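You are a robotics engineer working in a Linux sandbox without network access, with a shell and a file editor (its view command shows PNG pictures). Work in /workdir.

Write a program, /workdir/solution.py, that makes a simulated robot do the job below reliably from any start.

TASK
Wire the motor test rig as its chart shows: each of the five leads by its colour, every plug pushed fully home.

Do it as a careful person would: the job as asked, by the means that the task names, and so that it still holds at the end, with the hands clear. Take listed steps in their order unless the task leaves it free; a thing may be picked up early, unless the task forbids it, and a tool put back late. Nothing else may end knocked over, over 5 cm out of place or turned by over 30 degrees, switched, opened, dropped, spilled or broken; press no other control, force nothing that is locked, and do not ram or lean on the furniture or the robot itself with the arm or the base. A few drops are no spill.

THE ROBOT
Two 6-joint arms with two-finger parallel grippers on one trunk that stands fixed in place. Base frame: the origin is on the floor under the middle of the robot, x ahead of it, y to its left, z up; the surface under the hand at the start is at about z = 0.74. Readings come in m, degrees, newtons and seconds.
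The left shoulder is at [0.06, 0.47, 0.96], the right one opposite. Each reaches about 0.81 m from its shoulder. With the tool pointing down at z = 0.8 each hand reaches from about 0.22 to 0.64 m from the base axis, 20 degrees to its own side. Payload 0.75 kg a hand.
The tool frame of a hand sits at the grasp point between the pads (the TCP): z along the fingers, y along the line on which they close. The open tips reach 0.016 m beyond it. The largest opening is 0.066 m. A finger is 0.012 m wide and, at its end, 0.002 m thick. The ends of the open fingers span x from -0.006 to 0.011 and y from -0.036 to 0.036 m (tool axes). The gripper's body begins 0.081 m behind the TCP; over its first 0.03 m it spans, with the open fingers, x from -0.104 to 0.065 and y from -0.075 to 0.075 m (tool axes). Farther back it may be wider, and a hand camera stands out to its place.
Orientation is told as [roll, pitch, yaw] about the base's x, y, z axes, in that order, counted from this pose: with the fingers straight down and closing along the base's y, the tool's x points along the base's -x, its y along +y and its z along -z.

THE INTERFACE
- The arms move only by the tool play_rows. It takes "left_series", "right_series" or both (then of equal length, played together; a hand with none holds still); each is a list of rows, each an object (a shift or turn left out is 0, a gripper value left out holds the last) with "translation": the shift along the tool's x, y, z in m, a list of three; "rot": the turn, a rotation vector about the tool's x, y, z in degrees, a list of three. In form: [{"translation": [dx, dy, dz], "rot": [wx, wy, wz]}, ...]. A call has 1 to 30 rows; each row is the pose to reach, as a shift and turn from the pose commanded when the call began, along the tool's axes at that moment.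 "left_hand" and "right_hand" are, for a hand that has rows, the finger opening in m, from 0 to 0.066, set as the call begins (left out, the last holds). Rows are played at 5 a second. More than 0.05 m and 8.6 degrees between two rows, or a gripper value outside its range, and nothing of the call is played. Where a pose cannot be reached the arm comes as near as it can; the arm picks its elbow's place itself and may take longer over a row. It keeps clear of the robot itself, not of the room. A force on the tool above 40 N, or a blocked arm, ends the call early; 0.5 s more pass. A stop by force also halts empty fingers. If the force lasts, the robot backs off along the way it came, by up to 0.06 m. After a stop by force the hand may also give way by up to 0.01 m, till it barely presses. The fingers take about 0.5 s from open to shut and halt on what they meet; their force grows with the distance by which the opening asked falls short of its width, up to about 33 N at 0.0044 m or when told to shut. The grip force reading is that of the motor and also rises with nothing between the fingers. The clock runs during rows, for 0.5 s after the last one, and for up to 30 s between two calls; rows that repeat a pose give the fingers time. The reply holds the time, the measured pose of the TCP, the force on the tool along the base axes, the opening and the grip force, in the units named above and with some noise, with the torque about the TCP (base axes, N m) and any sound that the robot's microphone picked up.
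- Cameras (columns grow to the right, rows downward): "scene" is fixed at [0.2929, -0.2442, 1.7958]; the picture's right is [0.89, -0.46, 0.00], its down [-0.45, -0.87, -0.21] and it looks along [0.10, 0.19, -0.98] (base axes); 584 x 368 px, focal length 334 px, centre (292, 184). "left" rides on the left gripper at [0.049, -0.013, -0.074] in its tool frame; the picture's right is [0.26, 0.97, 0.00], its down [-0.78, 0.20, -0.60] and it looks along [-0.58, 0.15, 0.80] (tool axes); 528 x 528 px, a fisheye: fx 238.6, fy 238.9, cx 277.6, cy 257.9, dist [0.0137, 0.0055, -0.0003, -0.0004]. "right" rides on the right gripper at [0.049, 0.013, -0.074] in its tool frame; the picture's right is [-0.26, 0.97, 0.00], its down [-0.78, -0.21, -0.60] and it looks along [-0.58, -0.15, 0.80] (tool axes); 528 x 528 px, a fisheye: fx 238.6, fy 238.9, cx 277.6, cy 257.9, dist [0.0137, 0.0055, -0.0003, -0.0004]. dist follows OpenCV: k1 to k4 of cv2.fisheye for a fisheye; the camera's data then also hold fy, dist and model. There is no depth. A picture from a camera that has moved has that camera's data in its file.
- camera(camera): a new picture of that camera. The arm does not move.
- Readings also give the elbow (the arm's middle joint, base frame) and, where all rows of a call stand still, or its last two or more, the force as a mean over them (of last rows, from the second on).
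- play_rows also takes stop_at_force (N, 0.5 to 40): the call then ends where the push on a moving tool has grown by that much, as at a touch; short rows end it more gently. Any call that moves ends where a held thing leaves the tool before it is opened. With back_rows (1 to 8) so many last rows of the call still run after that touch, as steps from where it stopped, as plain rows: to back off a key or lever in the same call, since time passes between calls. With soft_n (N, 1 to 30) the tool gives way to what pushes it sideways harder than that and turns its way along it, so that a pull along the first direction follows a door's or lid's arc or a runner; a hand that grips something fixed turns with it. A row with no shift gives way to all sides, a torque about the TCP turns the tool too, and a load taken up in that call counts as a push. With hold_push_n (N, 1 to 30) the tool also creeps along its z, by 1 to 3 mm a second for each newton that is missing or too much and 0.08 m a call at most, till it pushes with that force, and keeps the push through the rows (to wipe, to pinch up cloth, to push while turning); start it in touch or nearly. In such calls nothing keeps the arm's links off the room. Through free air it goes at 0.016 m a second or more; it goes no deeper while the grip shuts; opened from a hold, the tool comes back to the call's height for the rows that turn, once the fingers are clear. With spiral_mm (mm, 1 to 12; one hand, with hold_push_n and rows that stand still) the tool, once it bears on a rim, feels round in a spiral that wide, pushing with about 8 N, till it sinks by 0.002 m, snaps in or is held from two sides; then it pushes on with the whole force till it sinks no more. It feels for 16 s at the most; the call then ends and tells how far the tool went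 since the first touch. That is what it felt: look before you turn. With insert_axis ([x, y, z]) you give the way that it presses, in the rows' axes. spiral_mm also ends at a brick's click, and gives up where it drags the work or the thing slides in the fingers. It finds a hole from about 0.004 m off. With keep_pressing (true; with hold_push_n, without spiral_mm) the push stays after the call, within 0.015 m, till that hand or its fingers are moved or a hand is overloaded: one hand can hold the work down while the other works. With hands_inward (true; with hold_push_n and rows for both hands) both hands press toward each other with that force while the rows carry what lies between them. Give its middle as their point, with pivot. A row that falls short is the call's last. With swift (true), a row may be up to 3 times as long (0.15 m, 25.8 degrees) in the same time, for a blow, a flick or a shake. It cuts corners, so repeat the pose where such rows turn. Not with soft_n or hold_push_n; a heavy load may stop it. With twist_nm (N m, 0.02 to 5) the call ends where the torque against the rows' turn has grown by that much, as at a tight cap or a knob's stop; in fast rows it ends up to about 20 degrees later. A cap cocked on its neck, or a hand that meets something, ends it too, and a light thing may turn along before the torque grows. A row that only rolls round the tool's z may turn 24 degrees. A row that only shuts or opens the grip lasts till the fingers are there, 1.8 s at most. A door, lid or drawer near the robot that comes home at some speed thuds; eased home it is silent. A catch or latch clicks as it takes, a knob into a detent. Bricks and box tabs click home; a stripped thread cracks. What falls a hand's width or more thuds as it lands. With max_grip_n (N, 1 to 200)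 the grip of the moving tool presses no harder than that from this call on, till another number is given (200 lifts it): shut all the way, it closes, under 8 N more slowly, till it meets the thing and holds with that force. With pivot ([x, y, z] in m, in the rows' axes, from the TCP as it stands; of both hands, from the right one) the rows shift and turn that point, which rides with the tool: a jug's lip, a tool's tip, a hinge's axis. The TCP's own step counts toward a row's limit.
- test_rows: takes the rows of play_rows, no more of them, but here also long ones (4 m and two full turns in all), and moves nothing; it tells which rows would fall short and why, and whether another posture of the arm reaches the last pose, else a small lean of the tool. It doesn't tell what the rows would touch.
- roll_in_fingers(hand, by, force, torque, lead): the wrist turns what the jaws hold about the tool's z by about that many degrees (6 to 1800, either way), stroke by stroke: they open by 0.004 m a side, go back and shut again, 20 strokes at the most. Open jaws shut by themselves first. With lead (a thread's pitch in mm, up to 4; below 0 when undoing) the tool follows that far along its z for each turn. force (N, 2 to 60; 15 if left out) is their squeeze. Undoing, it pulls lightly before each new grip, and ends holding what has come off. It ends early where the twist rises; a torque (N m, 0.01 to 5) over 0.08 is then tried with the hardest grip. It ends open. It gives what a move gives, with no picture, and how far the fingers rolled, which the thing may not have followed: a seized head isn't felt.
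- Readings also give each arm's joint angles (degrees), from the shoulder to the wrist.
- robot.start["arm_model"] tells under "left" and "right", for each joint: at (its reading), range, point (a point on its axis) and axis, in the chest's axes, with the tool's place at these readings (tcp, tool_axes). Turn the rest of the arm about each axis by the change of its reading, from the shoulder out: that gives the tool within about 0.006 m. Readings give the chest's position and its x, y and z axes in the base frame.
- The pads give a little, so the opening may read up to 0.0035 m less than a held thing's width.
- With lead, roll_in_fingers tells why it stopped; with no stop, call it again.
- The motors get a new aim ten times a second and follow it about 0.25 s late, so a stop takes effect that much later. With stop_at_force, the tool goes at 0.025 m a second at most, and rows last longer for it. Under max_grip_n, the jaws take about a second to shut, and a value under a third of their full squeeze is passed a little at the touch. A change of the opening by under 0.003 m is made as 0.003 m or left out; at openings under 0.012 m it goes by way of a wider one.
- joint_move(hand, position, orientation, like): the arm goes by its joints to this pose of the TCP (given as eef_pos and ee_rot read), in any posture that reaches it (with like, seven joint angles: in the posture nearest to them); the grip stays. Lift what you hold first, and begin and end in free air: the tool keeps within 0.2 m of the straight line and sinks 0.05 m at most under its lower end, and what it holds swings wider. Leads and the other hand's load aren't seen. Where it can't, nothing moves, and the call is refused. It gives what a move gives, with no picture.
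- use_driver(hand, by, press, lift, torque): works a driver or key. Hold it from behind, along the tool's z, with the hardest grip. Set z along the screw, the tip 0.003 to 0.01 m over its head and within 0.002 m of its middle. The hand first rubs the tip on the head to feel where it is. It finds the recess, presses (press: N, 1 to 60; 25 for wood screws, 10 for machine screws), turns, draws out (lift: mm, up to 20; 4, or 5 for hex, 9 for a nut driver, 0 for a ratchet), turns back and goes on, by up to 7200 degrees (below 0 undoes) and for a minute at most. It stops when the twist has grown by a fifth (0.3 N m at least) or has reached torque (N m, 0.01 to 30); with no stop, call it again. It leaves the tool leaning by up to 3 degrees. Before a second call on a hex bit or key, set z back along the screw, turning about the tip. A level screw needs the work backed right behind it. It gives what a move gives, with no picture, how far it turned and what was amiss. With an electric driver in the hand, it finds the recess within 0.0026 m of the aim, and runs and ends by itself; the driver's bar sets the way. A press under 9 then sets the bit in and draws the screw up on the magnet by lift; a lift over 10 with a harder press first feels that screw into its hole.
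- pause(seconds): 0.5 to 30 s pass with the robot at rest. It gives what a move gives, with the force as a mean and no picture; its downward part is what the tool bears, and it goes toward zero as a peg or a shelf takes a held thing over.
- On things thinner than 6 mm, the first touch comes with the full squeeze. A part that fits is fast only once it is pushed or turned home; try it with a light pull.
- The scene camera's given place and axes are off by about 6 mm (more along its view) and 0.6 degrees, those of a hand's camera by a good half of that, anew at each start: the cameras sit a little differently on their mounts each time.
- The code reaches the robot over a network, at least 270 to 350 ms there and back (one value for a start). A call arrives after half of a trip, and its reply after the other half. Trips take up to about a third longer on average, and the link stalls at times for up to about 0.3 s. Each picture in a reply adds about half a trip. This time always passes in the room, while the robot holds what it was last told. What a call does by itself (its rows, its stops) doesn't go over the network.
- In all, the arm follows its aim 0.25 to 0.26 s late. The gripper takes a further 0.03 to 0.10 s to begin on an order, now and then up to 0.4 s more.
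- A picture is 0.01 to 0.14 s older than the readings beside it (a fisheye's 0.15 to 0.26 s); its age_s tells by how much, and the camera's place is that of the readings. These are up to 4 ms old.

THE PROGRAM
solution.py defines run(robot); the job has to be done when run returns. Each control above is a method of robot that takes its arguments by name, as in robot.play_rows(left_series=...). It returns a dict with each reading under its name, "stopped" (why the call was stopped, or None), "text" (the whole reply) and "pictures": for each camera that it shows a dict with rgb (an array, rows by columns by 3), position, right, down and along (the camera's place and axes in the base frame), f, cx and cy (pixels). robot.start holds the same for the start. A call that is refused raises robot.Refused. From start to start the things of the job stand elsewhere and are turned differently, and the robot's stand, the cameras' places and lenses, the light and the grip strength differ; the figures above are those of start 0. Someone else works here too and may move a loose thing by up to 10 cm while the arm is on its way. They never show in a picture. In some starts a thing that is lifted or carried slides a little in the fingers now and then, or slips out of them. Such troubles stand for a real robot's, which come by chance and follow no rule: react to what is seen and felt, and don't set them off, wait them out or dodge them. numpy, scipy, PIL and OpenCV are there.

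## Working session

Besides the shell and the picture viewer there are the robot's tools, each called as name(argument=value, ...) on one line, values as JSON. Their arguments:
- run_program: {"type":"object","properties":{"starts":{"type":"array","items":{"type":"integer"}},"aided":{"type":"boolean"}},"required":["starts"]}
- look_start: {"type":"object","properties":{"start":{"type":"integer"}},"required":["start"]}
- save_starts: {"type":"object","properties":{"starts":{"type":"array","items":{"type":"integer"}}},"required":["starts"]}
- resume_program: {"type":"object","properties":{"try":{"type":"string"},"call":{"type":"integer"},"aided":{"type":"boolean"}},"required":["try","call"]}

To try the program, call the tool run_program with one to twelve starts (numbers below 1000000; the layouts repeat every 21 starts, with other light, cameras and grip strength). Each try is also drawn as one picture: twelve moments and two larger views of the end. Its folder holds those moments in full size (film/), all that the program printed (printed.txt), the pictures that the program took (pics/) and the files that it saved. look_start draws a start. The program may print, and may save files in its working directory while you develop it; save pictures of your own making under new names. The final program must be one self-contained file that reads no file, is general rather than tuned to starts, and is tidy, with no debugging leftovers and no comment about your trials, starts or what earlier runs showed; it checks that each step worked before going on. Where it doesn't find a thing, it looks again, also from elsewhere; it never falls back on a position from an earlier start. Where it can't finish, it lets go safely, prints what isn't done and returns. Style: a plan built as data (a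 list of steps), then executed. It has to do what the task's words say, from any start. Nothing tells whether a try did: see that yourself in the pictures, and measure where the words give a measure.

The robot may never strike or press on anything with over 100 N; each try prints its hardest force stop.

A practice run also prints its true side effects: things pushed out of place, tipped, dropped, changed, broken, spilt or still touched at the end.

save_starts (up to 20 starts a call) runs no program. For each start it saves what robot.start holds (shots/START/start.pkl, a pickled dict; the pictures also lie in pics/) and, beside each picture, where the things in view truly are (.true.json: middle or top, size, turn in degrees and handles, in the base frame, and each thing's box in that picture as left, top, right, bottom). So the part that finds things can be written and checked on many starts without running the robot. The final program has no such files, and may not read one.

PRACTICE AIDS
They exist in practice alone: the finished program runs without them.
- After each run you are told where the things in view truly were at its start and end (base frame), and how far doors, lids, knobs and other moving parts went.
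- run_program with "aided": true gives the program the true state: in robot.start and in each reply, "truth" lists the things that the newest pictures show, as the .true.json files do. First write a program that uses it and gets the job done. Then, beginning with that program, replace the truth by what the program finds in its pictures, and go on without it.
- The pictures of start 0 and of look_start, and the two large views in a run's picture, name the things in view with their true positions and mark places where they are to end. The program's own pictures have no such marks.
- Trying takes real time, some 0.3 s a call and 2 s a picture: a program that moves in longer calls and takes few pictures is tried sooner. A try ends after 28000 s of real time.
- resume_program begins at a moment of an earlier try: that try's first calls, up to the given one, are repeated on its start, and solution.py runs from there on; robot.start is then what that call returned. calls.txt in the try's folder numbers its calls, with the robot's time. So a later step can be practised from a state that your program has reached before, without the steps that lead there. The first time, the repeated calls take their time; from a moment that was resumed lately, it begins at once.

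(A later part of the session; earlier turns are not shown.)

```bash
cd /workdir/dev; cat parts/35_plugs*
```

```text
# ---------------------------------------------------------------- seeing the plugs

# A plug's frame: the origin in the middle of its body, x toward the pin.
BODY_END, PIN_TIP, TAIL_END, LYING_Z = 0.0133, 0.027, -0.021, 0.006
PIN_LENGTH = PIN_TIP - BODY_END

# Hues as (log red/green, log blue/green) against the mat's, and the mix of channels that shows each lead best.
HUES = {"red": (1.35, 0.08), "yellow": (0.55, -0.75), "blue": (-0.08, 0.7), "purple": (0.9, 0.9),
        "mat": (0, 0), "grey": (0.42, 0.18), "steel": (0.2, 0.36)}
TINTS = {"red": (1, -1, 0), "yellow": (0.6, 0.4, -1), "blue": (-0.3, -0.7, 1), "purple": (0.3, -1, 0.7),
         "black": (0, -1, 0)}


def plug_body():
    """The front and back rims of the body, a square with rounded corners."""
    angles = np.arange(48) * np.pi / 24
    section = np.stack([np.cos(angles), np.sin(angles)], 1)
    section *= 0.006 / np.linalg.norm(section, 3.6, axis=1, keepdims=True)
    return np.vstack([np.c_[np.full(48, x), section] for x in (BODY_END, -BODY_END)])


PLUG_BODY = plug_body()


def finger_mask(view, opening):
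    """The pixels that the fingers take up; the view is in the tool frame."""
    mask, back = np.zeros(view.rgb.shape[:2], np.uint8), np.linspace(0, 0.08, 9)
    blade = np.vstack([np.c_[x, y, 0.016 - back] for x in (0.0096 + 0.21 * back, -0.0007 - 0.1 * back)
                       for y in (0 * back, 0.0016 + 0.43 * back)])
    root = np.mgrid[-0.01:0.0281:0.019, 0.01:0.0461:0.012, -0.07:-0.0399:0.015].reshape(3, -1).T
    for side in (1, -1):
        for part in (blade, root):
            corners = view.project((part + [0, opening / 2, 0]) * [1, side, 1])
            cv2.fillConvexPoly(mask, cv2.convexHull(corners.round().astype(np.int32)), 1)
    return cv2.dilate(mask, np.ones((5, 5))).astype(np.float32)


class Photo:
    """A view, and how much each pixel shows of each lead, of the fingers and of the bare background."""

    def __init__(self, view, fingers):
        self.view, self.fingers = view, fingers
        rgb = cv2.GaussianBlur(view.rgb.astype(np.float32), (0, 0), 0.6)
        green = (rgb[..., 1] > 1.25 * rgb[..., 0] + 3) & (rgb[..., 1] > rgb[..., 2]) & (fingers == 0)
        mat = np.median(rgb[green], 0) if green.sum() > 500 else np.float32([85, 130, 103])
        self.level = (rgb + 8) / (mat + 8)
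        hue = np.log(self.level[..., ::2] / self.level[..., 1:2])
        near = {name: np.exp(-np.linalg.norm(hue - np.float32(h), axis=2) / 0.06) for name, h in HUES.items()}
        total = sum(near.values()) + 1e-30
        self.share = {name: near[name] / total * (1 - fingers) for name in CHART if name in near}
        weight = np.float32(green) + 1e-4
        around = cv2.GaussianBlur(self.level[..., 1] * weight, (0, 0), 10) / cv2.GaussianBlur(weight, (0, 0), 10)
        darker_than = 0.66 + 0.3 * near["grey"] / total
        dark = np.clip((darker_than - self.level[..., 1] / np.maximum(around, 0.35)) / 0.16, 0, 1)
        self.share["black"] = dark * (1 - fingers - sum(self.share.values()))
        self.leads = sum(self.share.values())
        self.bare = 1 - fingers - self.leads
        self.mat = self.bare * near["mat"] / total

    def edge_image(self, colour, inside):
        """Dark where this colour is, scaled by those of some pixels that show it."""
        tint = self.level @ np.float32(TINTS[colour])
        own = np.average(sample(tint, inside[None]), weights=sample(self.share[colour], inside[None]) + 1e-3)
        span = -own if colour == "black" else own
        return np.clip(30 + 100 * (own - tint) / max(span, 0.1), 0, None)

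    def unobscured(self, colour, outline):
        """Which points of an outline have neither a finger nor a lead of another colour at them."""
        others = self.fingers + sum(self.share[c] for c in CHART if c not in (colour, "black"))
        across = np.array([-0.001, 0, 0.001])[:, None, None] * unit(outline.lighter)
        return sample(others, self.view.project(outline.points + across)).max(0) < 0.5


def plug_outline(view, plug):
    """The body's silhouette in the plug's frame, without the part that the tail hides."""
    eye, pixels = plug.inverse().apply(view.pose.p), view.project(plug.apply(PLUG_BODY))
    hull = cv2.convexHull(pixels.astype(np.float32), returnPoints=False)[:, 0]
    starts, along = PLUG_BODY[hull], PLUG_BODY[np.roll(hull, -1)] - PLUG_BODY[hull]
    counts = np.maximum(np.linalg.norm(pixels[np.roll(hull, -1)] - pixels[hull], axis=1) // 1.5, 1).astype(int)
    fractions = np.concatenate([(np.arange(count) + 0.5) / count for count in counts])
    along = np.repeat(along, counts, 0)
    points = np.repeat(starts, counts, 0) + fractions[:, None] * along
    outward = np.cross(along, points - eye)
    outward *= np.sign((outward * points).sum(1))[:, None]
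    tail = np.linspace([-BODY_END - 0.001, 0, 0], [TAIL_END - 0.007, 0, 0], 12)
    clear = np.linalg.norm(np.cross(tail - eye, unit(points - eye)[:, None]), axis=2).min(1) > 0.0045
    return Outline(points[clear], along[clear], outward[clear])


def fit_plug(photos, colour, guess, spread, reaches=(4, 3, 2), usable=Photo.unobscured):
    """Fit a plug to its outline in some photos: its pose and the share of the outline in sight that agrees.

    spread tells how far it may lie from the guess, along and about its own axes. A seventh
    unknown is the fraction of a pixel by which its colour bleeds outward.
    """
    def moved(step):
        return guess @ Pose(step[:3], turn(step[3:6]))

    inside = guess.apply(np.linspace([-0.008, 0, 0.003], [0.008, 0, 0.003], 15))
    images = [photo.edge_image(colour, photo.view.project(inside)) for photo in photos]
    step, prior = np.zeros(7), np.diag(np.r_[spread, 0.15] ** -2)
    for reach in reaches:
        plug, edges, sought = moved(step), [], 0
        for photo, image in zip(photos, images):
            points, along, outward = plug_outline(photo.view, plug)
            placed = Outline(plug.apply(points), along @ plug.R.T, outward @ plug.R.T)
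            found, pixels, normals = find_edges(photo.view, image, placed, reach)
            wanted = usable(photo, colour, placed)
            found, sought = found & wanted, sought + max(wanted.sum(), 0.4 * len(points))
            edges.append((photo.view, points[found], pixels[found], normals[found]))

        def misses(x):
            return x[6] + np.concatenate([((view.project(moved(x).apply(points)) - pixels) * normals).sum(1)
                                          for view, points, pixels, normals in edges])

        step, _, left_over = robust_fit(misses, step, 0, prior, 0.25 * reach, rounds=3)
    return moved(step), np.sum(np.abs(left_over) < 0.7) / max(sought, 1)


def match_plug(photo, colour, plug, shifts=np.zeros((1, 3))):
    """How well a plug, shifted by each of shifts, fits a patch of its colour; hidden parts count for nothing."""
    points, _, outward = (column[::2] for column in plug_outline(photo.view, plug))
    inner, outer = np.vstack([points - 0.0018 * unit(outward), points * [0.8, 0.2, 0.2]]), points + 0.0025 * unit(outward)
    tail = np.linspace([-BODY_END - 0.003, 0, 0], [TAIL_END - 0.005, 0, 0], 6)
    nose = np.array([[BODY_END + x, y, -0.003] for x in (0.009, 0.012) for y in (-0.004, 0, 0.004)])

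    def mean(image, places):
        return sample(image, photo.view.project(plug.apply(places) + shifts[:, None])).mean(1)

    own = photo.share[colour]
    fill = own - 1.3 * photo.bare
    score = 0.75 * mean(fill, inner) + 0.25 * mean(fill, tail) - 0.7 * mean(own, outer) - 0.4 * mean(own, nose)
    return score - np.maximum(0.65 - mean(photo.mat, outer), 0) * 1.5 if colour == "black" else score


def lying(x, y, yaw, z=LYING_Z):
    return Pose([x, y, z], about_z(yaw))


def heading(plug):
    return np.arctan2(plug.R[1, 0], plug.R[0, 0])


MAT_CELL = 0.002
MAT = np.stack(np.meshgrid(np.arange(-0.37, -0.004, MAT_CELL), np.arange(-0.56, 0.56, MAT_CELL), [LYING_Z],
                           indexing="ij"), -1)[:, :, 0]
LYING_SPREAD = (0.004, 0.004, 0.0005, 0.05, 0.02, 0.15)
PROPPED_SPREAD = (0.008, 0.008, 0.008, 0.1, 0.15, 0.15)
CLOSE_SPREAD = (0.004, 0.004, 0.002, 0.1, 0.08, 0.1)
HELD_SPREAD = (0.0012, 0.0004, 0.001, 0.005, 0.09, 0.005)
SEATED_SPREAD = (0.003, 0.0008, 0.0006, 0.2, 0.02, 0.02)
SHIFTS = np.mgrid[-0.006:0.0061:0.002, -0.006:0.0061:0.002, 0:1].reshape(3, -1).T
Sighting = namedtuple("Sighting", "colour pose score")


def mat_cell(plug):
    return tuple(np.clip((plug.p[:2] - MAT[0, 0, :2]) / MAT_CELL, 0, np.array(MAT.shape[:2]) - 1).astype(int))


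def disc(diameter):
    size = int(round(diameter / MAT_CELL)) | 1
    return cv2.getStructuringElement(cv2.MORPH_ELLIPSE, (size, size))


def bar(yaw):
    """A filter the size of a plug's body, on the mat's cells."""
    along, across = np.tensordot(about_z(-yaw)[:2, :2], np.mgrid[-6:7, -6:7] * MAT_CELL, 1)
    inside = np.float32((np.abs(along) < 0.012) & (np.abs(across) < 0.005))
    return inside / inside.sum()


def mat_in_sight(view):
    """The pixels of the mat's cells, and which of these are in the picture and not seen too aslant."""
    pixels, offset = view.project(MAT), MAT - view.pose.p
    return pixels, view.covers(pixels) & (np.hypot(offset[..., 0], offset[..., 1]) < -1.9 * offset[..., 2])


def find_plugs(photo):
    """The loose plugs in a photo."""
    pixels, usable = mat_in_sight(photo.view)
    bare, sightings = sample(photo.bare, pixels), []
    for colour in CHART:
        own = sample(photo.share[colour], pixels)
        fill = (own - 1.3 * bare) * usable
        score = np.max([cv2.filter2D(fill, -1, bar(yaw)) for yaw in np.radians(np.arange(0, 180, 15))], 0)
        score = cv2.GaussianBlur(score, (0, 0), 1) - cv2.blur(own, (21, 21))
        peaks = (score == cv2.dilate(score, disc(0.02))) & (score > 0.15)
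        for x, y, _ in MAT[peaks][np.argsort(-score[peaks])[:8]]:
            sighting = plug_near(photo, colour, x, y)
            if sighting.score > 0.4 and not any(s.colour == colour and same_place(s.pose, sighting.pose) for s in sightings):
                sightings.append(sighting)
    return sightings


def same_place(plug, other):
    return np.linalg.norm(plug.p - other.p) < 0.015


def best_match(photo, colour, plug, yaws, shifts):
    """The best of a plug's poses when it is turned and shifted: (match, pose)."""
    plugs = [Pose(plug.p, about_z(yaw) @ plug.R) for yaw in np.radians(yaws)]
    scores = np.array([match_plug(photo, colour, turned, shifts) for turned in plugs])
    i, j = np.unravel_index(scores.argmax(), scores.shape)
    return scores[i, j], plugs[i].shifted(shifts[j])


def examine(photo, colour, guess, spread):
    """The plug that shows near a guess, scored by its patch of colour and by its outline."""
    guess = best_match(photo, colour, guess, (-10, -5, 0, 5, 10), SHIFTS * 0.7)[1]
    plug, agreement = fit_plug([photo], colour, guess, spread)
    return Sighting(colour, plug, max(match_plug(photo, colour, plug)[0], 0) ** 0.5 * agreement)


def plug_near(photo, colour, x, y):
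    """The likeliest plug at a spot of the mat, or above it on the line of sight, propped up by leads."""
    match, guess = best_match(photo, colour, lying(x, y, 0), range(0, 360, 15), SHIFTS)
    if match < 0.15:
        return Sighting(colour, guess, 0)
    best, eye = None, photo.view.pose.p
    for rise in (0, 0.009, 0.023, 0.04):
        raised = guess.shifted((eye - guess.p) * rise / (eye - guess.p)[2])
        start = best_match(photo, colour, raised, (-12, 0, 12, 168, 180, 192), SHIFTS * 1.3)[1]
        sighting = examine(photo, colour, start, PROPPED_SPREAD if rise else LYING_SPREAD)
        if not rise or (sighting.score > best.score + 0.15 and sighting.pose.p[2] > LYING_Z + 0.003):
            best = sighting
        if best.score > 0.6:
            break
    return best


def plug_from_close(photos, colour, guess):
    """A plug's pose from a photo above it and a close one, which together tell its height; None if they don't fit."""
    plug, agreement = fit_plug(photos, colour, guess, CLOSE_SPREAD)
    if plug.p[2] < LYING_Z + 0.0025 or agreement < 0.3:
        sight_line = plug.p - photos[-1].view.pose.p
        x, y, _ = plug.p + sight_line * (LYING_Z - plug.p[2]) / sight_line[2]
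        flat = examine(photos[-1], colour, lying(x, y, heading(plug)), LYING_SPREAD)
        if flat.score > 0.3:
            return flat.pose
    return plug if agreement > 0.3 else None


def fit_held_plug(photo, colour, guess, opening):
    """Fit a plug between the fingers; the photo and the poses are in the tool frame."""
    def clear_of_fingers(photo, colour, outline):
        depths = np.arange(-0.02, 0.03 if colour == "black" else 0.0001, 0.001)
        probes = outline.points[:, None] + unit(outline.points - photo.view.pose.p)[:, None] * depths[:, None]
        x, y, back = probes[..., 0], np.abs(probes[..., 1]), 0.016 - probes[..., 2]
        return ~np.any((back > -0.0007) & (x < 0.0103 + 0.21 * back) & (x > -0.0014 - 0.1 * back) & (y > opening / 2), 1)

    return fit_plug([photo], colour, guess, HELD_SPREAD, (7, 5, 3, 2, 2), clear_of_fingers)


def plug_at(socket, depth, roll=0.0):
    """A plug in line with a socket, its pin this deep inside."""
    return Pose([SOCKET_X - PIN_TIP + depth, SOCKET_Y[socket], HOLE_Z], about_x(roll))


def pin_depth(photo, socket):
    """How deep a plug of the chart's colour sits in a socket: 0 if the bare plate shows instead, None if unclear."""
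    places = plug_at(socket, PIN_LENGTH).apply([[[x, y, 0] for x in (-0.012, -0.009, -0.006) for y in (-out, out)]
                                                for out in (0.002, 0.012)])
    own, beside = sample(plate_image(photo.view), photo.view.project(places))
    if np.median(own) > 0.8 * beside.max() and np.mean(sample(photo.bare, photo.view.project(places))) > 0.7:
        return 0
    fits = [fit_plug([photo], WIRING[socket], plug_at(socket, depth), SEATED_SPREAD) for depth in (PIN_LENGTH, 0.009, 0.004)]
    plug, agreement = max(fits, key=lambda fit: fit[1] + 30 * fit[0].p[0])
    return plug.p[0] + PIN_TIP - SOCKET_X if agreement > 0.35 else None
```

```bash
cd /workdir/dev; cat parts/40_arm*; cat logger.py
```

```text
# ---------------------------------------------------------------- moving an arm

class Setback(Exception):
    """A step didn't work out this time."""


class Halted(Setback):
    """A move was refused, or ended before its last row."""


# Corners of the gripper in the tool frame, and the rig's tiers, the chart and a shelf as boxes in the rig's frame.
GRIPPER = np.array([[x, side * y, z] for side in (1, -1) for x, y, z in (
    (-0.104, 0.028, -0.081), (-0.104, 0.028, -0.14), (-0.06, 0.028, -0.081), (-0.035, 0.075, -0.081),
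    (0.045, 0.075, -0.081), (0.068, 0.03, -0.068), (0.085, 0.03, -0.11), (0.022, 0.045, -0.035),
    (-0.005, 0.025, -0.03), (-0.008, 0.04, -0.06))])
OBSTACLES = np.array([[[-1, -1, -1], [1, 1, 0]], [[0, -0.335, 0], [1, 0.335, 0.078]], [[0.045, -0.335, 0], [1, 0.335, 0.14]],
                      [[0.15, -1, 0], [1, 1, 1]], [[-0.02, -1, 0.3], [1, -0.2, 1]]])
TRAVEL_HEIGHT = 0.1
WAIST_TORQUE = 7.0  # N m; under more the soft waist trails so far that the arm counts as blocked


def clearance(tool):
    points = tool.apply(GRIPPER)[:, None]
    return np.maximum(OBSTACLES[:, 0] - points, points - OBSTACLES[:, 1]).max(2).min()


class Arm:
    """One arm, moved by true tool poses in the rig's frame, with its sag and friction made up for."""

    def __init__(self, robot, hand, calibration):
        self.robot, self.hand, self.calibration = robot, hand, calibration
        self.load = None  # the plug in the fingers, with its pose in the tool frame
        self.snapped = False
        self.note(robot.start)
        self.given_mount = read_pose(robot.start, hand).inverse() @ View(robot.start["pictures"][hand]).pose
        self.mount = self.given_mount
        self.lag_error = np.zeros((2, 6))
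        self.command, self.in_step = self.q, False

    def note(self, reply):
        self.q = inverse(self.hand, read_pose(reply, self.hand))
        self.opening = reply[self.hand + "_opening"]
        self.snapped |= "snap" in reply["text"]

    def call(self, control, **arguments):
        try:
            reply = control(**arguments)
        except self.robot.Refused as refusal:
            raise Halted(f"refused: {refusal}") from refusal
        self.note(reply)
        if reply["stopped"]:
            self.command, self.in_step = self.q - self.lags(self.q).mean(0), False
            raise Halted(reply["stopped"])

    @property
    def pose(self):
        return self.calibration.pose(self.hand, self.q)

    def joints(self, pose):
        return self.calibration.joints(self.hand, pose)

    def lags(self, q):
        """By how much each joint rests beyond its command after turning up (row 0) or down (row 1)."""
        shoulder = 0.2 + 0.26 * gravity_load(self.hand, q)[1]
        usual = [[-0.12, 0.25, -0.05, -0.2, -0.22, -0.2], [0.2, shoulder, 0.8, 0.35, 0.32, 0.2]]
        return np.radians(usual) + self.lag_error

    def jump(self, pose):
        """Go by the robot's own joint move, after which the commanded pose is known exactly."""
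        q = self.joints(pose)
        command = q - self.lags(q).mean(0)
        aim = forward(self.hand, command)
        angles = Rotation.from_matrix(aim.R @ DOWN).as_euler("xyz", degrees=True)
        self.call(self.robot.joint_move, hand=self.hand, position=aim.p.tolist(), orientation=angles.tolist(),
                  like=np.insert(np.degrees(command), 2, 0).tolist())
        self.command, self.in_step = command, True

    def play(self, commands, opening=None):
        """Play joint commands as rows; long steps between them are split."""
        series, last = [], self.command
        for command in commands:
            step = forward(self.hand, last).step_to(forward(self.hand, command))
            parts = 1 + int(max(np.linalg.norm(step[:3]) / 0.043, np.linalg.norm(step[3:]) / 0.13))
            series += list(np.linspace(last, command, parts + 1)[1:])
            last = command
        fingers = {} if opening is None else {self.hand + "_hand": opening}
        for first in range(0, len(series), 30):
            here, batch = forward(self.hand, self.command).inverse(), series[first:first + 30]
            steps = [here @ forward(self.hand, command) for command in batch]
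            rows = [{"translation": s.p.tolist(), "rot": np.degrees(turn_of(s.R)).tolist()} for s in steps]
            self.call(self.robot.play_rows, **{self.hand + "_series": rows}, **fingers)
            self.command = batch[-1]

    def follow(self, path, opening=None):
        """Lead the joints through these readings."""
        start, lag, last, commands = self.q, self.q - self.command, self.q, []
        heading = np.zeros(6)
        for q in path:
            moving = np.abs(q - last) > np.radians(0.03)
            heading, last = np.where(moving, np.sign(q - last), heading), np.where(moving, q, last)
            up, down = self.lags(q)
            commands.append(q - np.where(heading > 0, up, np.where(heading < 0, down, lag)))
        self.play(commands + commands[-1:], opening)
        return start, heading

    def strain(self, pose):
        """How awkward a pose is for this arm: 0 is easy, infinity out of reach or too near something."""
        if clearance(pose) < 0.004:
            return np.inf
        q = self.joints(pose)
        span, bend = np.linalg.norm(wrist_of(self.hand, q)), np.degrees(q[4])
        if span > 0.587 or bend < 11 or not within_range(q):
            return np.inf
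        return (max(span - 0.55, 0) / 0.025) ** 2 + (max(24 - bend, 0) / 9) ** 2

    def line(self, start, goal, stride):
        step = start.step_to(goal)
        count = 1 + int(max(np.linalg.norm(step[:3]) / stride, np.linalg.norm(step[3:]) / (5 * stride)))
        return [self.joints(start.nudged(step * k / count)) for k in range(1, count + 1)]

    def transit(self, start, goal):
        """The wrist goes straight and turns joint by joint; the path arches if the hand would dip."""
        first, last = self.joints(start), self.joints(goal)
        count = 2 + int(max(np.linalg.norm(goal.p - start.p) / 0.028, np.abs(last - first).max() / 0.11))
        eased = (1 - np.cos(np.linspace(0, np.pi, count + 1)[1:])) / 2
        near, far = wrist_of(self.hand, first), wrist_of(self.hand, last)
        room, height = min(0.02, clearance(start), clearance(goal)), min(start.p[2], goal.p[2], TRAVEL_HEIGHT)
        for arch in (0, 0.015, 0.03, 0.05, 0.08):
            bulge = np.array([-0.7 * arch, 0, arch])
            path = [np.r_[reach_for(self.hand, near + t * (far - near) + np.sin(np.pi * t) * bulge),
                          (first + t * (last - first))[3:]] for t in eased]
            poses = [self.calibration.pose(self.hand, q) for q in path]
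            if all(clearance(pose) > room - 0.002 and pose.p[2] > height - 0.008 for pose in poses):
                break
        return path

    def travel(self, pose, opening=None):
        """Go up, across over the plugs and leads, and down to a pose."""
        if not self.in_step:
            self.glide(self.pose.shifted([0, 0, max(TRAVEL_HEIGHT + 0.02 - self.pose.p[2], 0)]), stride=0.02)
            self.jump(self.pose.shifted([-0.01, 0, 0.01]))
        here = self.pose
        start, goal = (end.shifted([0, 0, max(TRAVEL_HEIGHT - end.p[2], 0)]) for end in (here, pose))
        self.follow(self.line(here, start, 0.02) + self.transit(start, goal) + self.line(goal, pose, 0.012), opening)

    def glide(self, *poses, stride=0.008, opening=None):
        """Go through these poses on straight lines."""
        return self.follow([q for ends in zip((self.pose,) + poses, poses) for q in self.line(*ends, stride)], opening)

    def settle(self, pose):
        """Glide to a pose in free air, and learn how the joints lag."""
        start, heading = self.glide(pose, stride=0.004)
        surprise = (self.q - self.command - self.lags(self.q)).clip(-0.006, 0.006)
        moved = (self.q - start) * heading > np.radians(0.15)
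        self.lag_error += 0.5 * surprise * np.array([moved & (heading > 0), moved & (heading < 0)])
        self.lag_error = self.lag_error.clip(-0.02, 0.02)

    def press(self, pose, point, force, rows=3):
        """Aim at a pose with the joints wound up so that a point of the tool pushes along +x with this force.

        What the waist can't bear is pushed along the arm instead, and so partly sideways.
        """
        q = self.joints(pose)
        tool, push = forward(self.hand, q), self.calibration.base().R.T @ [force, 0, 0]
        lever = tool.apply(point) - shoulder_of(self.hand)
        torque = np.cross(lever, push)[2]
        push[1] += (np.clip(torque, -WAIST_TORQUE, WAIST_TORQUE) - torque) / lever[0]
        wrench = np.r_[push, np.cross(tool.R @ point, push)]
        up, down = self.lags(q)
        lag = np.where(self.joints(pose.shifted([0.002, 0, 0])) > q, up, down) if force else (up + down) / 2
        command = q - lag + jacobian(self.hand, q).T @ wrench / STIFFNESS
        self.play([*np.linspace(self.command, command, rows + 1)[1:], command])

    def grip(self, opening):
        self.play([self.command] * 3, opening)

    def photograph(self):
        """A picture, and the joint readings at which it was taken."""
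        view = View(self.robot.camera(camera=self.hand)["pictures"][self.hand])
        self.q = inverse(self.hand, view.pose @ self.given_mount.inverse())
        return view, self.q

    def look(self):
        """Take a picture, calibrate on the rig if it shows, and return the photo in the rig's frame."""
        view, q = self.photograph()
        self.sight(view, q)
        return Photo(view.at(self.pose @ self.mount), finger_mask(view.at(self.mount), self.opening))

    def sight(self, view, q):
        tool = self.calibration.modelled(self.hand, q)
        located = locate_by_rig(view.at(tool @ self.mount), tool, self.calibration.doubt(self.hand, q))
        if located:
            self.calibration.learn(self.hand, q, *located)
        return located is not None



# ---- development logger
import pickle as _pk, time as _time, sys as _sys, traceback as _tb
_L = open('log.txt', 'w'); _S = dict(n=0, truth=None, clock=0, job=None, looks=[], pic=None, last=None); _CAP = 460
np.set_printoptions(precision=1, suppress=True, linewidth=200)
def _log(*a): print(f"{_S['n']:3d} {_S['clock']:5.0f}", *a, file=_L, flush=True)
def _pp(P): return f"{P.p*1000} y{np.degrees(heading(P)):.0f} p{np.degrees(np.arcsin(P.R[2,0])):.1f} r{np.degrees(np.arcsin(P.R[2,1])):.0f}"
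class _Cap(Exception): pass
class _Spy:
    def __init__(s, r): s.r = r; s.start = r.start; s.Refused = r.Refused
    def __getattr__(s, k):
        def f(**kw):
            if _S['n'] >= _CAP: raise _Cap()
            r = getattr(s.r, k)(**kw); _S['n'] += 1; _S['clock'] = r.get('clock', _S['clock']); _S['last'] = r
            if 'truth' in r: _S['truth'] = r['truth']
            ex = [l for l in r['text'].split('\n') if not l.startswith(('left', 'right', 'chest', 'clock', 'head', 'taken', 'stops so'))]
            if ex: _log('      !!', ex)
            return r
        return f
def _wrap(owner, name, after, before=None):
    old = owner[name] if isinstance(owner, dict) else getattr(owner, name)
    def new(*a, **k):
        if before: before(*a, **k)
        r = old(*a, **k)
        if after: after(r, *a, **k)
        return r
    if isinstance(owner, dict): owner[name] = new
    else: setattr(owner, name, new)
def _err(arm, pose):
    e = pose.step_to(arm.pose); F = np.array(_S['last'].get(arm.hand + '_mean force', _S['last'][arm.hand + '_contact_force']))
    return f"err {e[:3]*1000} {np.degrees(e[3:])} dq {' '.join('%.2f' % v for v in np.degrees(arm.q-arm.command))} F {F}"
def _looked(ph, arm):
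    v = ph.view
    _S['looks'].append(dict(n=_S['n'], hand=arm.hand, pic={k: x for k, x in v.picture.items() if k != 'rgb'}, jpg=cv2.imencode('.png', v.rgb)[1], p=v.pose.p, R=v.pose.R, tp=arm.pose.p, tR=arm.pose.R, q=arm.q,
                            truth=_S['truth'], rig=arm.calibration.values[:4] + Calibration.RIG_GUESS, opening=arm.opening))
    t = [t for t in _S['truth'] or [] if 'plug' in t['name']]
    if t:
        t = min(t, key=lambda t: np.linalg.norm(arm.calibration.base().apply(t['centre']) - arm.pose.p))
        _log('      true', t['name'][:6], arm.calibration.base().apply(t['centre']) * 1000, t['centre'], t['yaw'] - 90, t['tilt'])
_wrap(Arm, 'look', _looked)
def _sight_before(arm, v, q): _S['before'] = arm.calibration.pose(arm.hand, q)
def _sight_after(r, arm, v, q):
    e = _S['before'].step_to(arm.calibration.pose(arm.hand, q)); _log('    sight', arm.hand, r, e[:3] * 1000, np.degrees(e[3:]))
_wrap(Arm, 'sight', _sight_after, _sight_before)
_wrap(Arm, 'travel', lambda r, a, p, *x, **k: _log('  travel', a.hand, p.p * 1000, _err(a, p)))
_wrap(Arm, 'jump', lambda r, a, p, *x, **k: _log('  jump', a.hand, p.p * 1000, _err(a, p)))
_wrap(Arm, 'glide', lambda r, a, *p, **k: _log('  glide', p[-1].p * 1000, _err(a, p[-1])))
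_wrap(Arm, 'press', lambda r, a, p, pt, f, **k: _log('  press', f, 'x', round(p.apply(pt)[0] * 1000, 1), 'tip', a.pose.apply(pt) * 1000, _err(a, p)))
_wrap(Arm, 'grip', lambda r, a, o, **k: _log('  grip', o, a.opening, a.pose.p * 1000))
_wrap(Job, 'look', lambda r, j, a, **k: r[1] and _log('    saw', *[f"{s.colour} {(s.pose.p*1000).round()} {np.degrees(heading(s.pose)):.0f} {s.score:.2f};" for s in r[1]]))
_wrap(Job, 'plug_in', None, lambda j, s: _log('PLUG_IN', s, j.open_sockets(s)))
_wrap(Job, 'search', None, lambda j, c, n: len(j.loose[c]) < n and _log('SEARCH', c, n))
_wrap(Job, 'lead_order', lambda r, j: _log('ORDER', *r))
_wrap(Job, 'inspect', lambda r, j, s: s not in j.confirmed and _log('UNCONFIRMED', s))
_wrap(Job, 'reseat', None, lambda j, s: _log('RESEAT', WIRING[s], s))
_wrap(Job, 'pick', lambda r, j, a, *x, **k: _log(' picked', r and _pp(Pose([0, 0, 0], DOWN) @ a.load.pose)), lambda j, a, c, p, t, **k: _log(' pick', a.hand, c, _pp(p), 'tilt', round(np.degrees(t.tilt)), 'sw', round(np.degrees(t.swivel))))
_wrap(Job, 'pinch', lambda r, j, a, p, g: (_log('  pinch', r, _pp(p), np.array(g[2:]) * 1000), _S['looks'][-1].update(plug=(p.p, p.R))))
_wrap(Job, 'lay_down', None, lambda j, a, s: _log(' lay_down', _pp(s)))
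_wrap(Job, 'probe', lambda r, j, a, s, roll, h: _log(' probe', r, h * 1000, a.hand, WIRING[s]))
_wrap(Job, 'insert', lambda r, *a: _log(' inserted'), lambda j, a, s: _log(' insert', s, 'y', SOCKET_Y[s], 'roll', np.degrees(j.best_roll(a, s, a.load.pose)[1]).round()))
_wrap(Job, 'recover', None, lambda j: _log('RECOVER', repr(_sys.exception())))
_wrap(globals(), 'fit_mount', lambda r, v, m, o: _log('mount', r and m.step_to(r) * 1000))
_wrap(globals(), 'pin_depth', lambda r, v, s: _log('    depth', s, r and round(r * 1000, 1)))
_wrap(globals(), 'entry_over', lambda r, *a: r and _log('  entry', r * 1000))
_wrap(globals(), 'plug_from_close', lambda r, ph, c, g: _log('  close', r and _pp(r), 'from', _pp(g)))
_wrap(Job, 'find_again', lambda r, *a: r[1] is None and _log('  moved'))
def _held_after(r, v, c, g, o):
    d = g.inverse() @ r[0]; _log('    held', _pp(d), 'tip', (d.apply([PIN_TIP, 0, 0]) - [PIN_TIP, 0, 0]) * 1000, round(r[1], 2), o)
    _S['looks'][-1].update(colour=c, anchor=(g.p, g.R), held=(r[0].p, r[0].R))
_wrap(globals(), 'fit_held_plug', _held_after)
_run = run
def run(robot):
    t = _time.time()
    try: _run(_Spy(robot))
    except _Cap: print('CAPPED')
    finally:
        _log('real', round(_time.time() - t), 'cpu', round(_time.process_time())); _pk.dump(_S['looks'], open('looks.pkl', 'wb'))
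```

```bash
cd /workdir/dev; head -290 parts/50_job*
```

```text
# ---------------------------------------------------------------- grips

FINGERTIP = np.array([[0.0096, 0, 0.016], [-0.0007, 0, 0.016]])
TIP, TAIL = np.array([PIN_TIP, 0, 0]), np.array([TAIL_END, 0, 0])
TILTS, ROLLS = np.radians([30, 25, 35, 20, 40, 45, 15, 50]), np.radians([0, 6, 12, 18, 24, -6, -12])
SWIVELS = np.radians([0, 12, -12, 24, -24])
GRIPPED = (0.0095, 0.0122)
HOVER, OVER_PLUG, OVER_LEAD = 0.058, 0.017, 0.005

# swivel: by which the shutting fingers turn the plug; ahead: of the body's middle;
# raised: the fingertips' height over the plug's underside.
Grip = namedtuple("Grip", "tilt swivel ahead opening raised", defaults=(0.0, -0.002, 0.026, 0.0015))
Load = namedtuple("Load", "colour pose")
Way = namedtuple("Way", "cost hand grip")


def tool_on(plug, grip):
    """The tool's pose for this grip on a plug."""
    R = tool_axes(heading(plug) + grip.swivel, grip.tilt + np.arcsin(plug.R[2, 0]))
    lowest = min(FINGERTIP @ R.T, key=lambda corner: corner[2])
    return Pose(plug.p + grip.ahead * plug.R[:, 0] + [0, 0, grip.raised - LYING_Z] - lowest, R)


def held_by(grip):
    """A plug's pose in the tool frame for this grip."""
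    plug = lying(0, 0, 0)
    return tool_on(plug, grip).inverse() @ plug


def squared(held):
    """A held plug lies flat between the pads."""
    return Pose(held.p * [1, 0, 1], about_y(np.arctan2(-held.R[2, 0], held.R[0, 0])))


def leads_at(photo, plug, grip, along, across, up):
    """How much a photo shows of leads on a grid of places round a grip, the plug itself apart."""
    places = np.stack(np.meshgrid(grip.ahead + along, across, up), -1).reshape(-1, 3)
    pixels = photo.view.project(Pose(plug.p, about_z(heading(plug) + grip.swivel)).apply(places))
    own = cv2.convexHull(photo.view.project(plug.apply(PLUG_BODY * [1.1, 1.15, 1.15])).astype(np.float32))
    beside = [cv2.pointPolygonTest(own, (float(u), float(v)), False) < 0 for u, v in pixels]
    return sample(photo.leads, pixels[None])[0] * beside


def crowding(photos, plug, grip):
    """The share of the fingers' way that leads on the mat take up; higher ones show elsewhere in each photo."""
    along, out = np.linspace(-0.002, 0.009, 6), np.linspace(0.0075, grip.opening / 2 + 0.003, 9)
    return np.min([leads_at(photo, plug, grip, along, np.r_[out, -out], [-0.003]) for photo in photos], 0).mean()


def entry_over(photo, plug, grip):
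    """How far to the left of a plug shut fingers best go down between the leads that hang over it."""
    def cost(aside):
        taken = leads_at(photo, plug, grip, np.linspace(0, 0.009, 3), aside + np.linspace(-0.002, 0.002, 3),
                         np.arange(0.012, 0.046, 0.004))
        return taken.mean() + 8 * abs(aside)

    return min((0, 0.004, -0.004, 0.007, -0.007), key=cost)


def distance_to(point, start, end):
    """From a point to a stretch of line."""
    along = end - start
    return np.linalg.norm(start + along * np.clip((point - start) @ along / (along @ along), 0, 1) - point)


# ---------------------------------------------------------------- the job

# Viewpoints of the left hand, mirrored for the right one: x, y, z, and yaw, tilt and roll in degrees.
CALIBRATION_VIEWS = ((-0.14, 0.14, 0.17, 0, 45, -15), (-0.12, 0.2, 0.15, -15, 30, 0), (-0.08, 0.12, 0.11, 10, 40, 0),
                     (-0.1, 0.25, 0.13, -25, 40, 10), (-0.16, 0.1, 0.12, 20, 50, 0), (-0.09, 0.18, 0.1, 0, 35, 0))
SURVEY_VIEWS = ((-0.15, 0.11, 0.15, 0, 13, 0), (-0.15, 0.3, 0.15, 0, 10, 0))
FURTHER_VIEWS = ((-0.07, 0.27, 0.12, 0, 12, 0), (-0.15, 0.03, 0.12, -20, 22, 0), (-0.07, 0.1, 0.12, 0, 22, 0),
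                 (-0.13, 0.42, 0.15, 20, 5, 0), (-0.24, 0.34, 0.15, 0, 5, 0), (-0.24, 0.12, 0.15, 0, 8, 0))
# Viewpoints on a socket: x, the way to the hand's own side, z and the tilt in degrees.
SOCKET_VIEWS = ((-0.04, -0.02, 0.12, 35), (-0.04, 0.04, 0.11, 35), (-0.07, 0.01, 0.1, 45))

STANDOFF = 0.028
# The pin tries for the hole at these heights; each group starts with a new look at the plug.
PROBES = ((0, 0, 0.0011, -0.0011), (0, 0.002, -0.002, 0))
PUSHES = (12, 15, 18, 21)
DETOUR = 6  # what a direct way may cost above the best one before the plug is laid down nearer instead
RELAYS = [Way(((tilt - 0.3) / 0.4) ** 2, hand, Grip(tilt))
          for hand in HANDS for tilt in np.radians(range(-30, 61, 10))]


class Job:
    """What is known of the rig and the leads, and the actions that the plan's steps name."""

    def __init__(self, robot):
        self.calibration = Calibration()
        self.arms = {hand: Arm(robot, hand, self.calibration) for hand in HANDS}
        self.loose = {colour: [] for colour in CHART}
        self.cluttered = np.zeros(MAT.shape[:2], bool)
        self.seated = set()     # sockets whose plugs have snapped home
        self.confirmed = set()  # those of them that have been inspected since the last one went in
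        self.half_in = {}       # sockets whose plugs need another push, with the pin's depth
        self.failed = Counter()

    def open_sockets(self, colour):
        return [s for s in sorted(WIRING) if WIRING[s] == colour and s not in self.seated and s not in self.half_in]

    # ------------------------------------------------------------ looking

    def look(self, arm):
        """Take a photo and note the loose plugs in it; those that should show and don't lose credit."""
        photo = arm.look()
        pixels, clear = mat_in_sight(photo.view)
        clear &= sample(photo.fingers, pixels) < 0.5
        self.cluttered[clear] = sample(photo.leads, pixels)[clear] > 0.5
        seen = [self.reconciled(s) for s in find_plugs(photo) if not self.is_in_socket(photo.view, s)]
        for known in self.loose.values():
            known[:] = [s._replace(score=0.6 * s.score) if clear[mat_cell(s.pose)] else s for s in known]
        for sighting in seen:
            self.remember(sighting)
        return photo, seen

    def reconciled(self, sighting):
        """A sighting, unless a better one had the same plug the other way round."""
        for old in self.loose[sighting.colour]:
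            if same_place(old.pose, sighting.pose) and old.score > sighting.score \
                    and old.pose.R[:, 0] @ sighting.pose.R[:, 0] < -0.9:
                return old._replace(score=sighting.score)
        return sighting

    def is_in_socket(self, view, sighting):
        ray = unit(sighting.pose.p - view.pose.p)
        return any(np.linalg.norm(np.cross(plug_at(socket, PIN_LENGTH).p - view.pose.p, ray)) < 0.012
                   for socket in self.seated | set(self.half_in) if WIRING[socket] == sighting.colour)

    def remember(self, sighting):
        self.forget(sighting.colour, sighting.pose)
        self.loose[sighting.colour].append(sighting)

    def forget(self, colour, plug):
        self.loose[colour] = [s for s in self.loose[colour] if not same_place(s.pose, plug)]

    def loose_plugs(self, colour):
        """The likeliest poses of a lead's loose plugs, from left to right."""
        likely = sorted(self.loose[colour], key=lambda s: -s.score)[:len(self.open_sockets(colour))]
        return sorted((s.pose for s in likely), key=lambda plug: -plug.p[1])

    @staticmethod
    def own_side(hand, x, y, z, yaw, tilt, roll):
        side = SIDE[hand]
        return Pose([x, y * side, z], tool_axes(*np.radians([yaw * side, tilt, roll * side])))

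    def rest_pose(self, hand):
        return self.calibration.base() @ self.own_side(hand, 0.33, 0.35, 0.96, 0, 10, 0)

    def take(self, hand):
        """This hand's arm, once the other one is out of its way."""
        for other in HANDS:
            if other != hand:
                self.park(other)
        return self.arms[hand]

    def ready(self, hand):
        self.arms[hand].jump(self.rest_pose(hand))

    def park(self, hand):
        arm, rest = self.arms[hand], self.rest_pose(hand)
        if np.linalg.norm(arm.pose.p - rest.p) > 0.04:
            arm.travel(rest)

    def calibrate(self, hand):
        """Find the camera's seat on the hand, then the rig, from as many viewpoints as it takes."""
        arm, pending, sighted, mount = self.take(hand), [], 0, None
        for viewpoint in CALIBRATION_VIEWS:
            pose = self.own_side(hand, *viewpoint)
            if arm.strain(pose) == np.inf:
                continue
            arm.travel(pose, opening=0.066)
            pending.append(arm.photograph())
            if mount is None and len(pending) > 1:
                mount = fit_mount([view for view, _ in pending], arm.given_mount, arm.opening)
            if mount is not None:
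                arm.mount = mount
                sighted += sum(arm.sight(view, q) for view, q in pending)
                pending = []
            if sighted >= 3:
                return
        raise Setback(f"the {hand} camera can't make out " + ("its fingers" if mount is None else "the rig"))

    def look_from(self, hand, viewpoint):
        pose = self.own_side(hand, *viewpoint)
        if self.arms[hand].strain(pose) < np.inf:
            self.take(hand).travel(pose, opening=0.066)
            self.look(self.arms[hand])

    def survey(self, hand):
        for viewpoint in SURVEY_VIEWS:
            self.look_from(hand, viewpoint)

    def search(self, colour, count):
        """Look from more and more places until so many loose plugs of a lead are known."""
        middle = np.mean([SOCKET_Y[s] for s in WIRING if WIRING[s] == colour])
        for viewpoints in (SURVEY_VIEWS, FURTHER_VIEWS):
            for hand in sorted(HANDS, key=lambda hand: -SIDE[hand] * middle):
                for viewpoint in viewpoints:
                    if len(self.loose[colour]) < count:
                        self.look_from(hand, viewpoint)
        if not self.loose[colour]:
            raise Setback(f"no loose {colour} plug is in sight")

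    # ------------------------------------------------------------ choosing

    def covering(self, colour, other):
        """How much a lead, once wired, will hang over the loose plugs of another one."""
        plugs = self.loose_plugs(colour)
        ends = [np.array([TAIL_END, SOCKET_Y[s]]) for s in WIRING if WIRING[s] == colour]
        middle, span = np.mean(ends, 0), np.linalg.norm(ends[0] - ends[1])
        origin = np.mean([plug.apply([-0.2, 0, 0])[:2] for plug in plugs], 0) if plugs else middle - [1, 0]
        bend = middle + unit(origin - middle) * 0.45 * np.sqrt(0.45 ** 2 - span ** 2)
        gaps = [min(distance_to(plug.p[:2], end, bend) for end in ends) for plug in self.loose_plugs(other)]
        return sum(np.exp(-(gap / 0.05) ** 2) for gap in gaps)

    def lead_order(self):
        """The leads still to wire, so that as few plugs as can be have to be fetched from under wired ones."""
        colours = [c for c in CHART if any(WIRING[s] == c for s in set(WIRING) - self.seated)]
        cover = {pair: self.covering(*pair) for pair in permutations(colours, 2)}
        return min(permutations(colours), key=lambda order: sum(
            cover[first, later] for k, first in enumerate(order) for later in order[k + 1:]))

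    def next_end(self, colour):
        """The socket to fill next and its plug: the shortest way that doesn't lay the lead over its other plug."""
        sockets, plugs = self.open_sockets(colour), self.loose_plugs(colour)
        if len(plugs) == 1:
            return min(sockets, key=lambda s: abs(SOCKET_Y[s] - plugs[0].p[1])), plugs[0]

        def cost(k):
            inward = (SOCKET_Y[sockets[k]] - plugs[1 - k].p[1]) * (2 * k - 1)
            return abs(SOCKET_Y[sockets[k]] - plugs[k].p[1]) + (inward > -0.04)

        k = min((0, 1), key=cost)
        return sockets[k], plugs[k]

    def best_roll(self, arm, socket, held):
        """The roll about the pin with which an arm reaches a socket most easily: (cost, roll)."""
        def cost(roll):
            poses = (plug_at(socket, depth, roll) @ held.inverse() for depth in (PIN_LENGTH, -STANDOFF))
            return max(arm.strain(pose) for pose in poses) + (roll / 0.3) ** 2

        return min((cost(roll), roll) for roll in -SIDE[arm.hand] * ROLLS)

    def ways_into(self, socket):
        """The hands and tilts that can put a plug into a socket, easiest first."""
        ways = []
        for hand, arm in self.arms.items():
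            lever = abs(SOCKET_Y[socket] - self.calibration.base().apply(shoulder_of(hand))[1])
            for tilt in TILTS:
                cost = ((tilt - TILTS[0]) / 0.22) ** 2 + (max(lever - 0.44, 0) / 0.04) ** 2
                ways.append(Way(cost + self.best_roll(arm, socket, held_by(Grip(tilt)))[0], hand, Grip(tilt)))
        if min(ways).cost == np.inf:
            raise Setback("the socket is out of reach")
        return sorted(way for way in ways if way.cost < min(ways).cost + DETOUR)

    def easiest_pick(self, plug, ways):
        """Of these ways the best one once picking this plug up is counted in."""
        def with_pick(way, swivel):
            arm, grip = self.arms[way.hand], way.grip._replace(swivel=swivel)
            strain = max(arm.strain(tool_on(plug, grip._replace(raised=height))) for height in (0, HOVER))
            return Way(way.cost + strain + (swivel / 0.3) ** 2, way.hand, grip)

        return min(with_pick(way, swivel) for way in ways for swivel in SWIVELS)

    def free_spot(self, arm, near, ways=None):
        """A clear place near a pose to lay the held plug down; if ways are given, one of them reaches it with ease."""
        room = cv2.distanceTransform(np.uint8(~self.cluttered), cv2.DIST_L2, 5) * MAT_CELL
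        grid = np.s_[80:-35:10, ::10]
        spots = MAT[grid].reshape(-1, 3)
        cost = np.hypot(2 * (spots[:, 0] - near.p[0]), spots[:, 1] - near.p[1]) + 8 * np.maximum(0.025 - room[grid].ravel(), 0)
        for x, y, _ in spots[np.argsort(cost)]:
            for yaw in heading(near).clip(-1, 1) + np.radians([0, -20, 20]):
                spot = lying(x, y, yaw)
                if arm.strain(spot @ arm.load.pose.inverse()) < 2 and (
                        ways is None or self.easiest_pick(spot, ways).cost < ways[0].cost + DETOUR / 4):
                    return spot
        raise Setback("there is no place to lay the plug down")

    # ------------------------------------------------------------ fetching a plug

    def plug_in(self, colour):
        """Bring one more plug of a lead to its socket, by way of the mat if one grip won't do."""
        for socket in list(self.half_in):
            if WIRING[socket] == colour:
                return self.reseat(socket)
        if not self.open_sockets(colour):
            return
```

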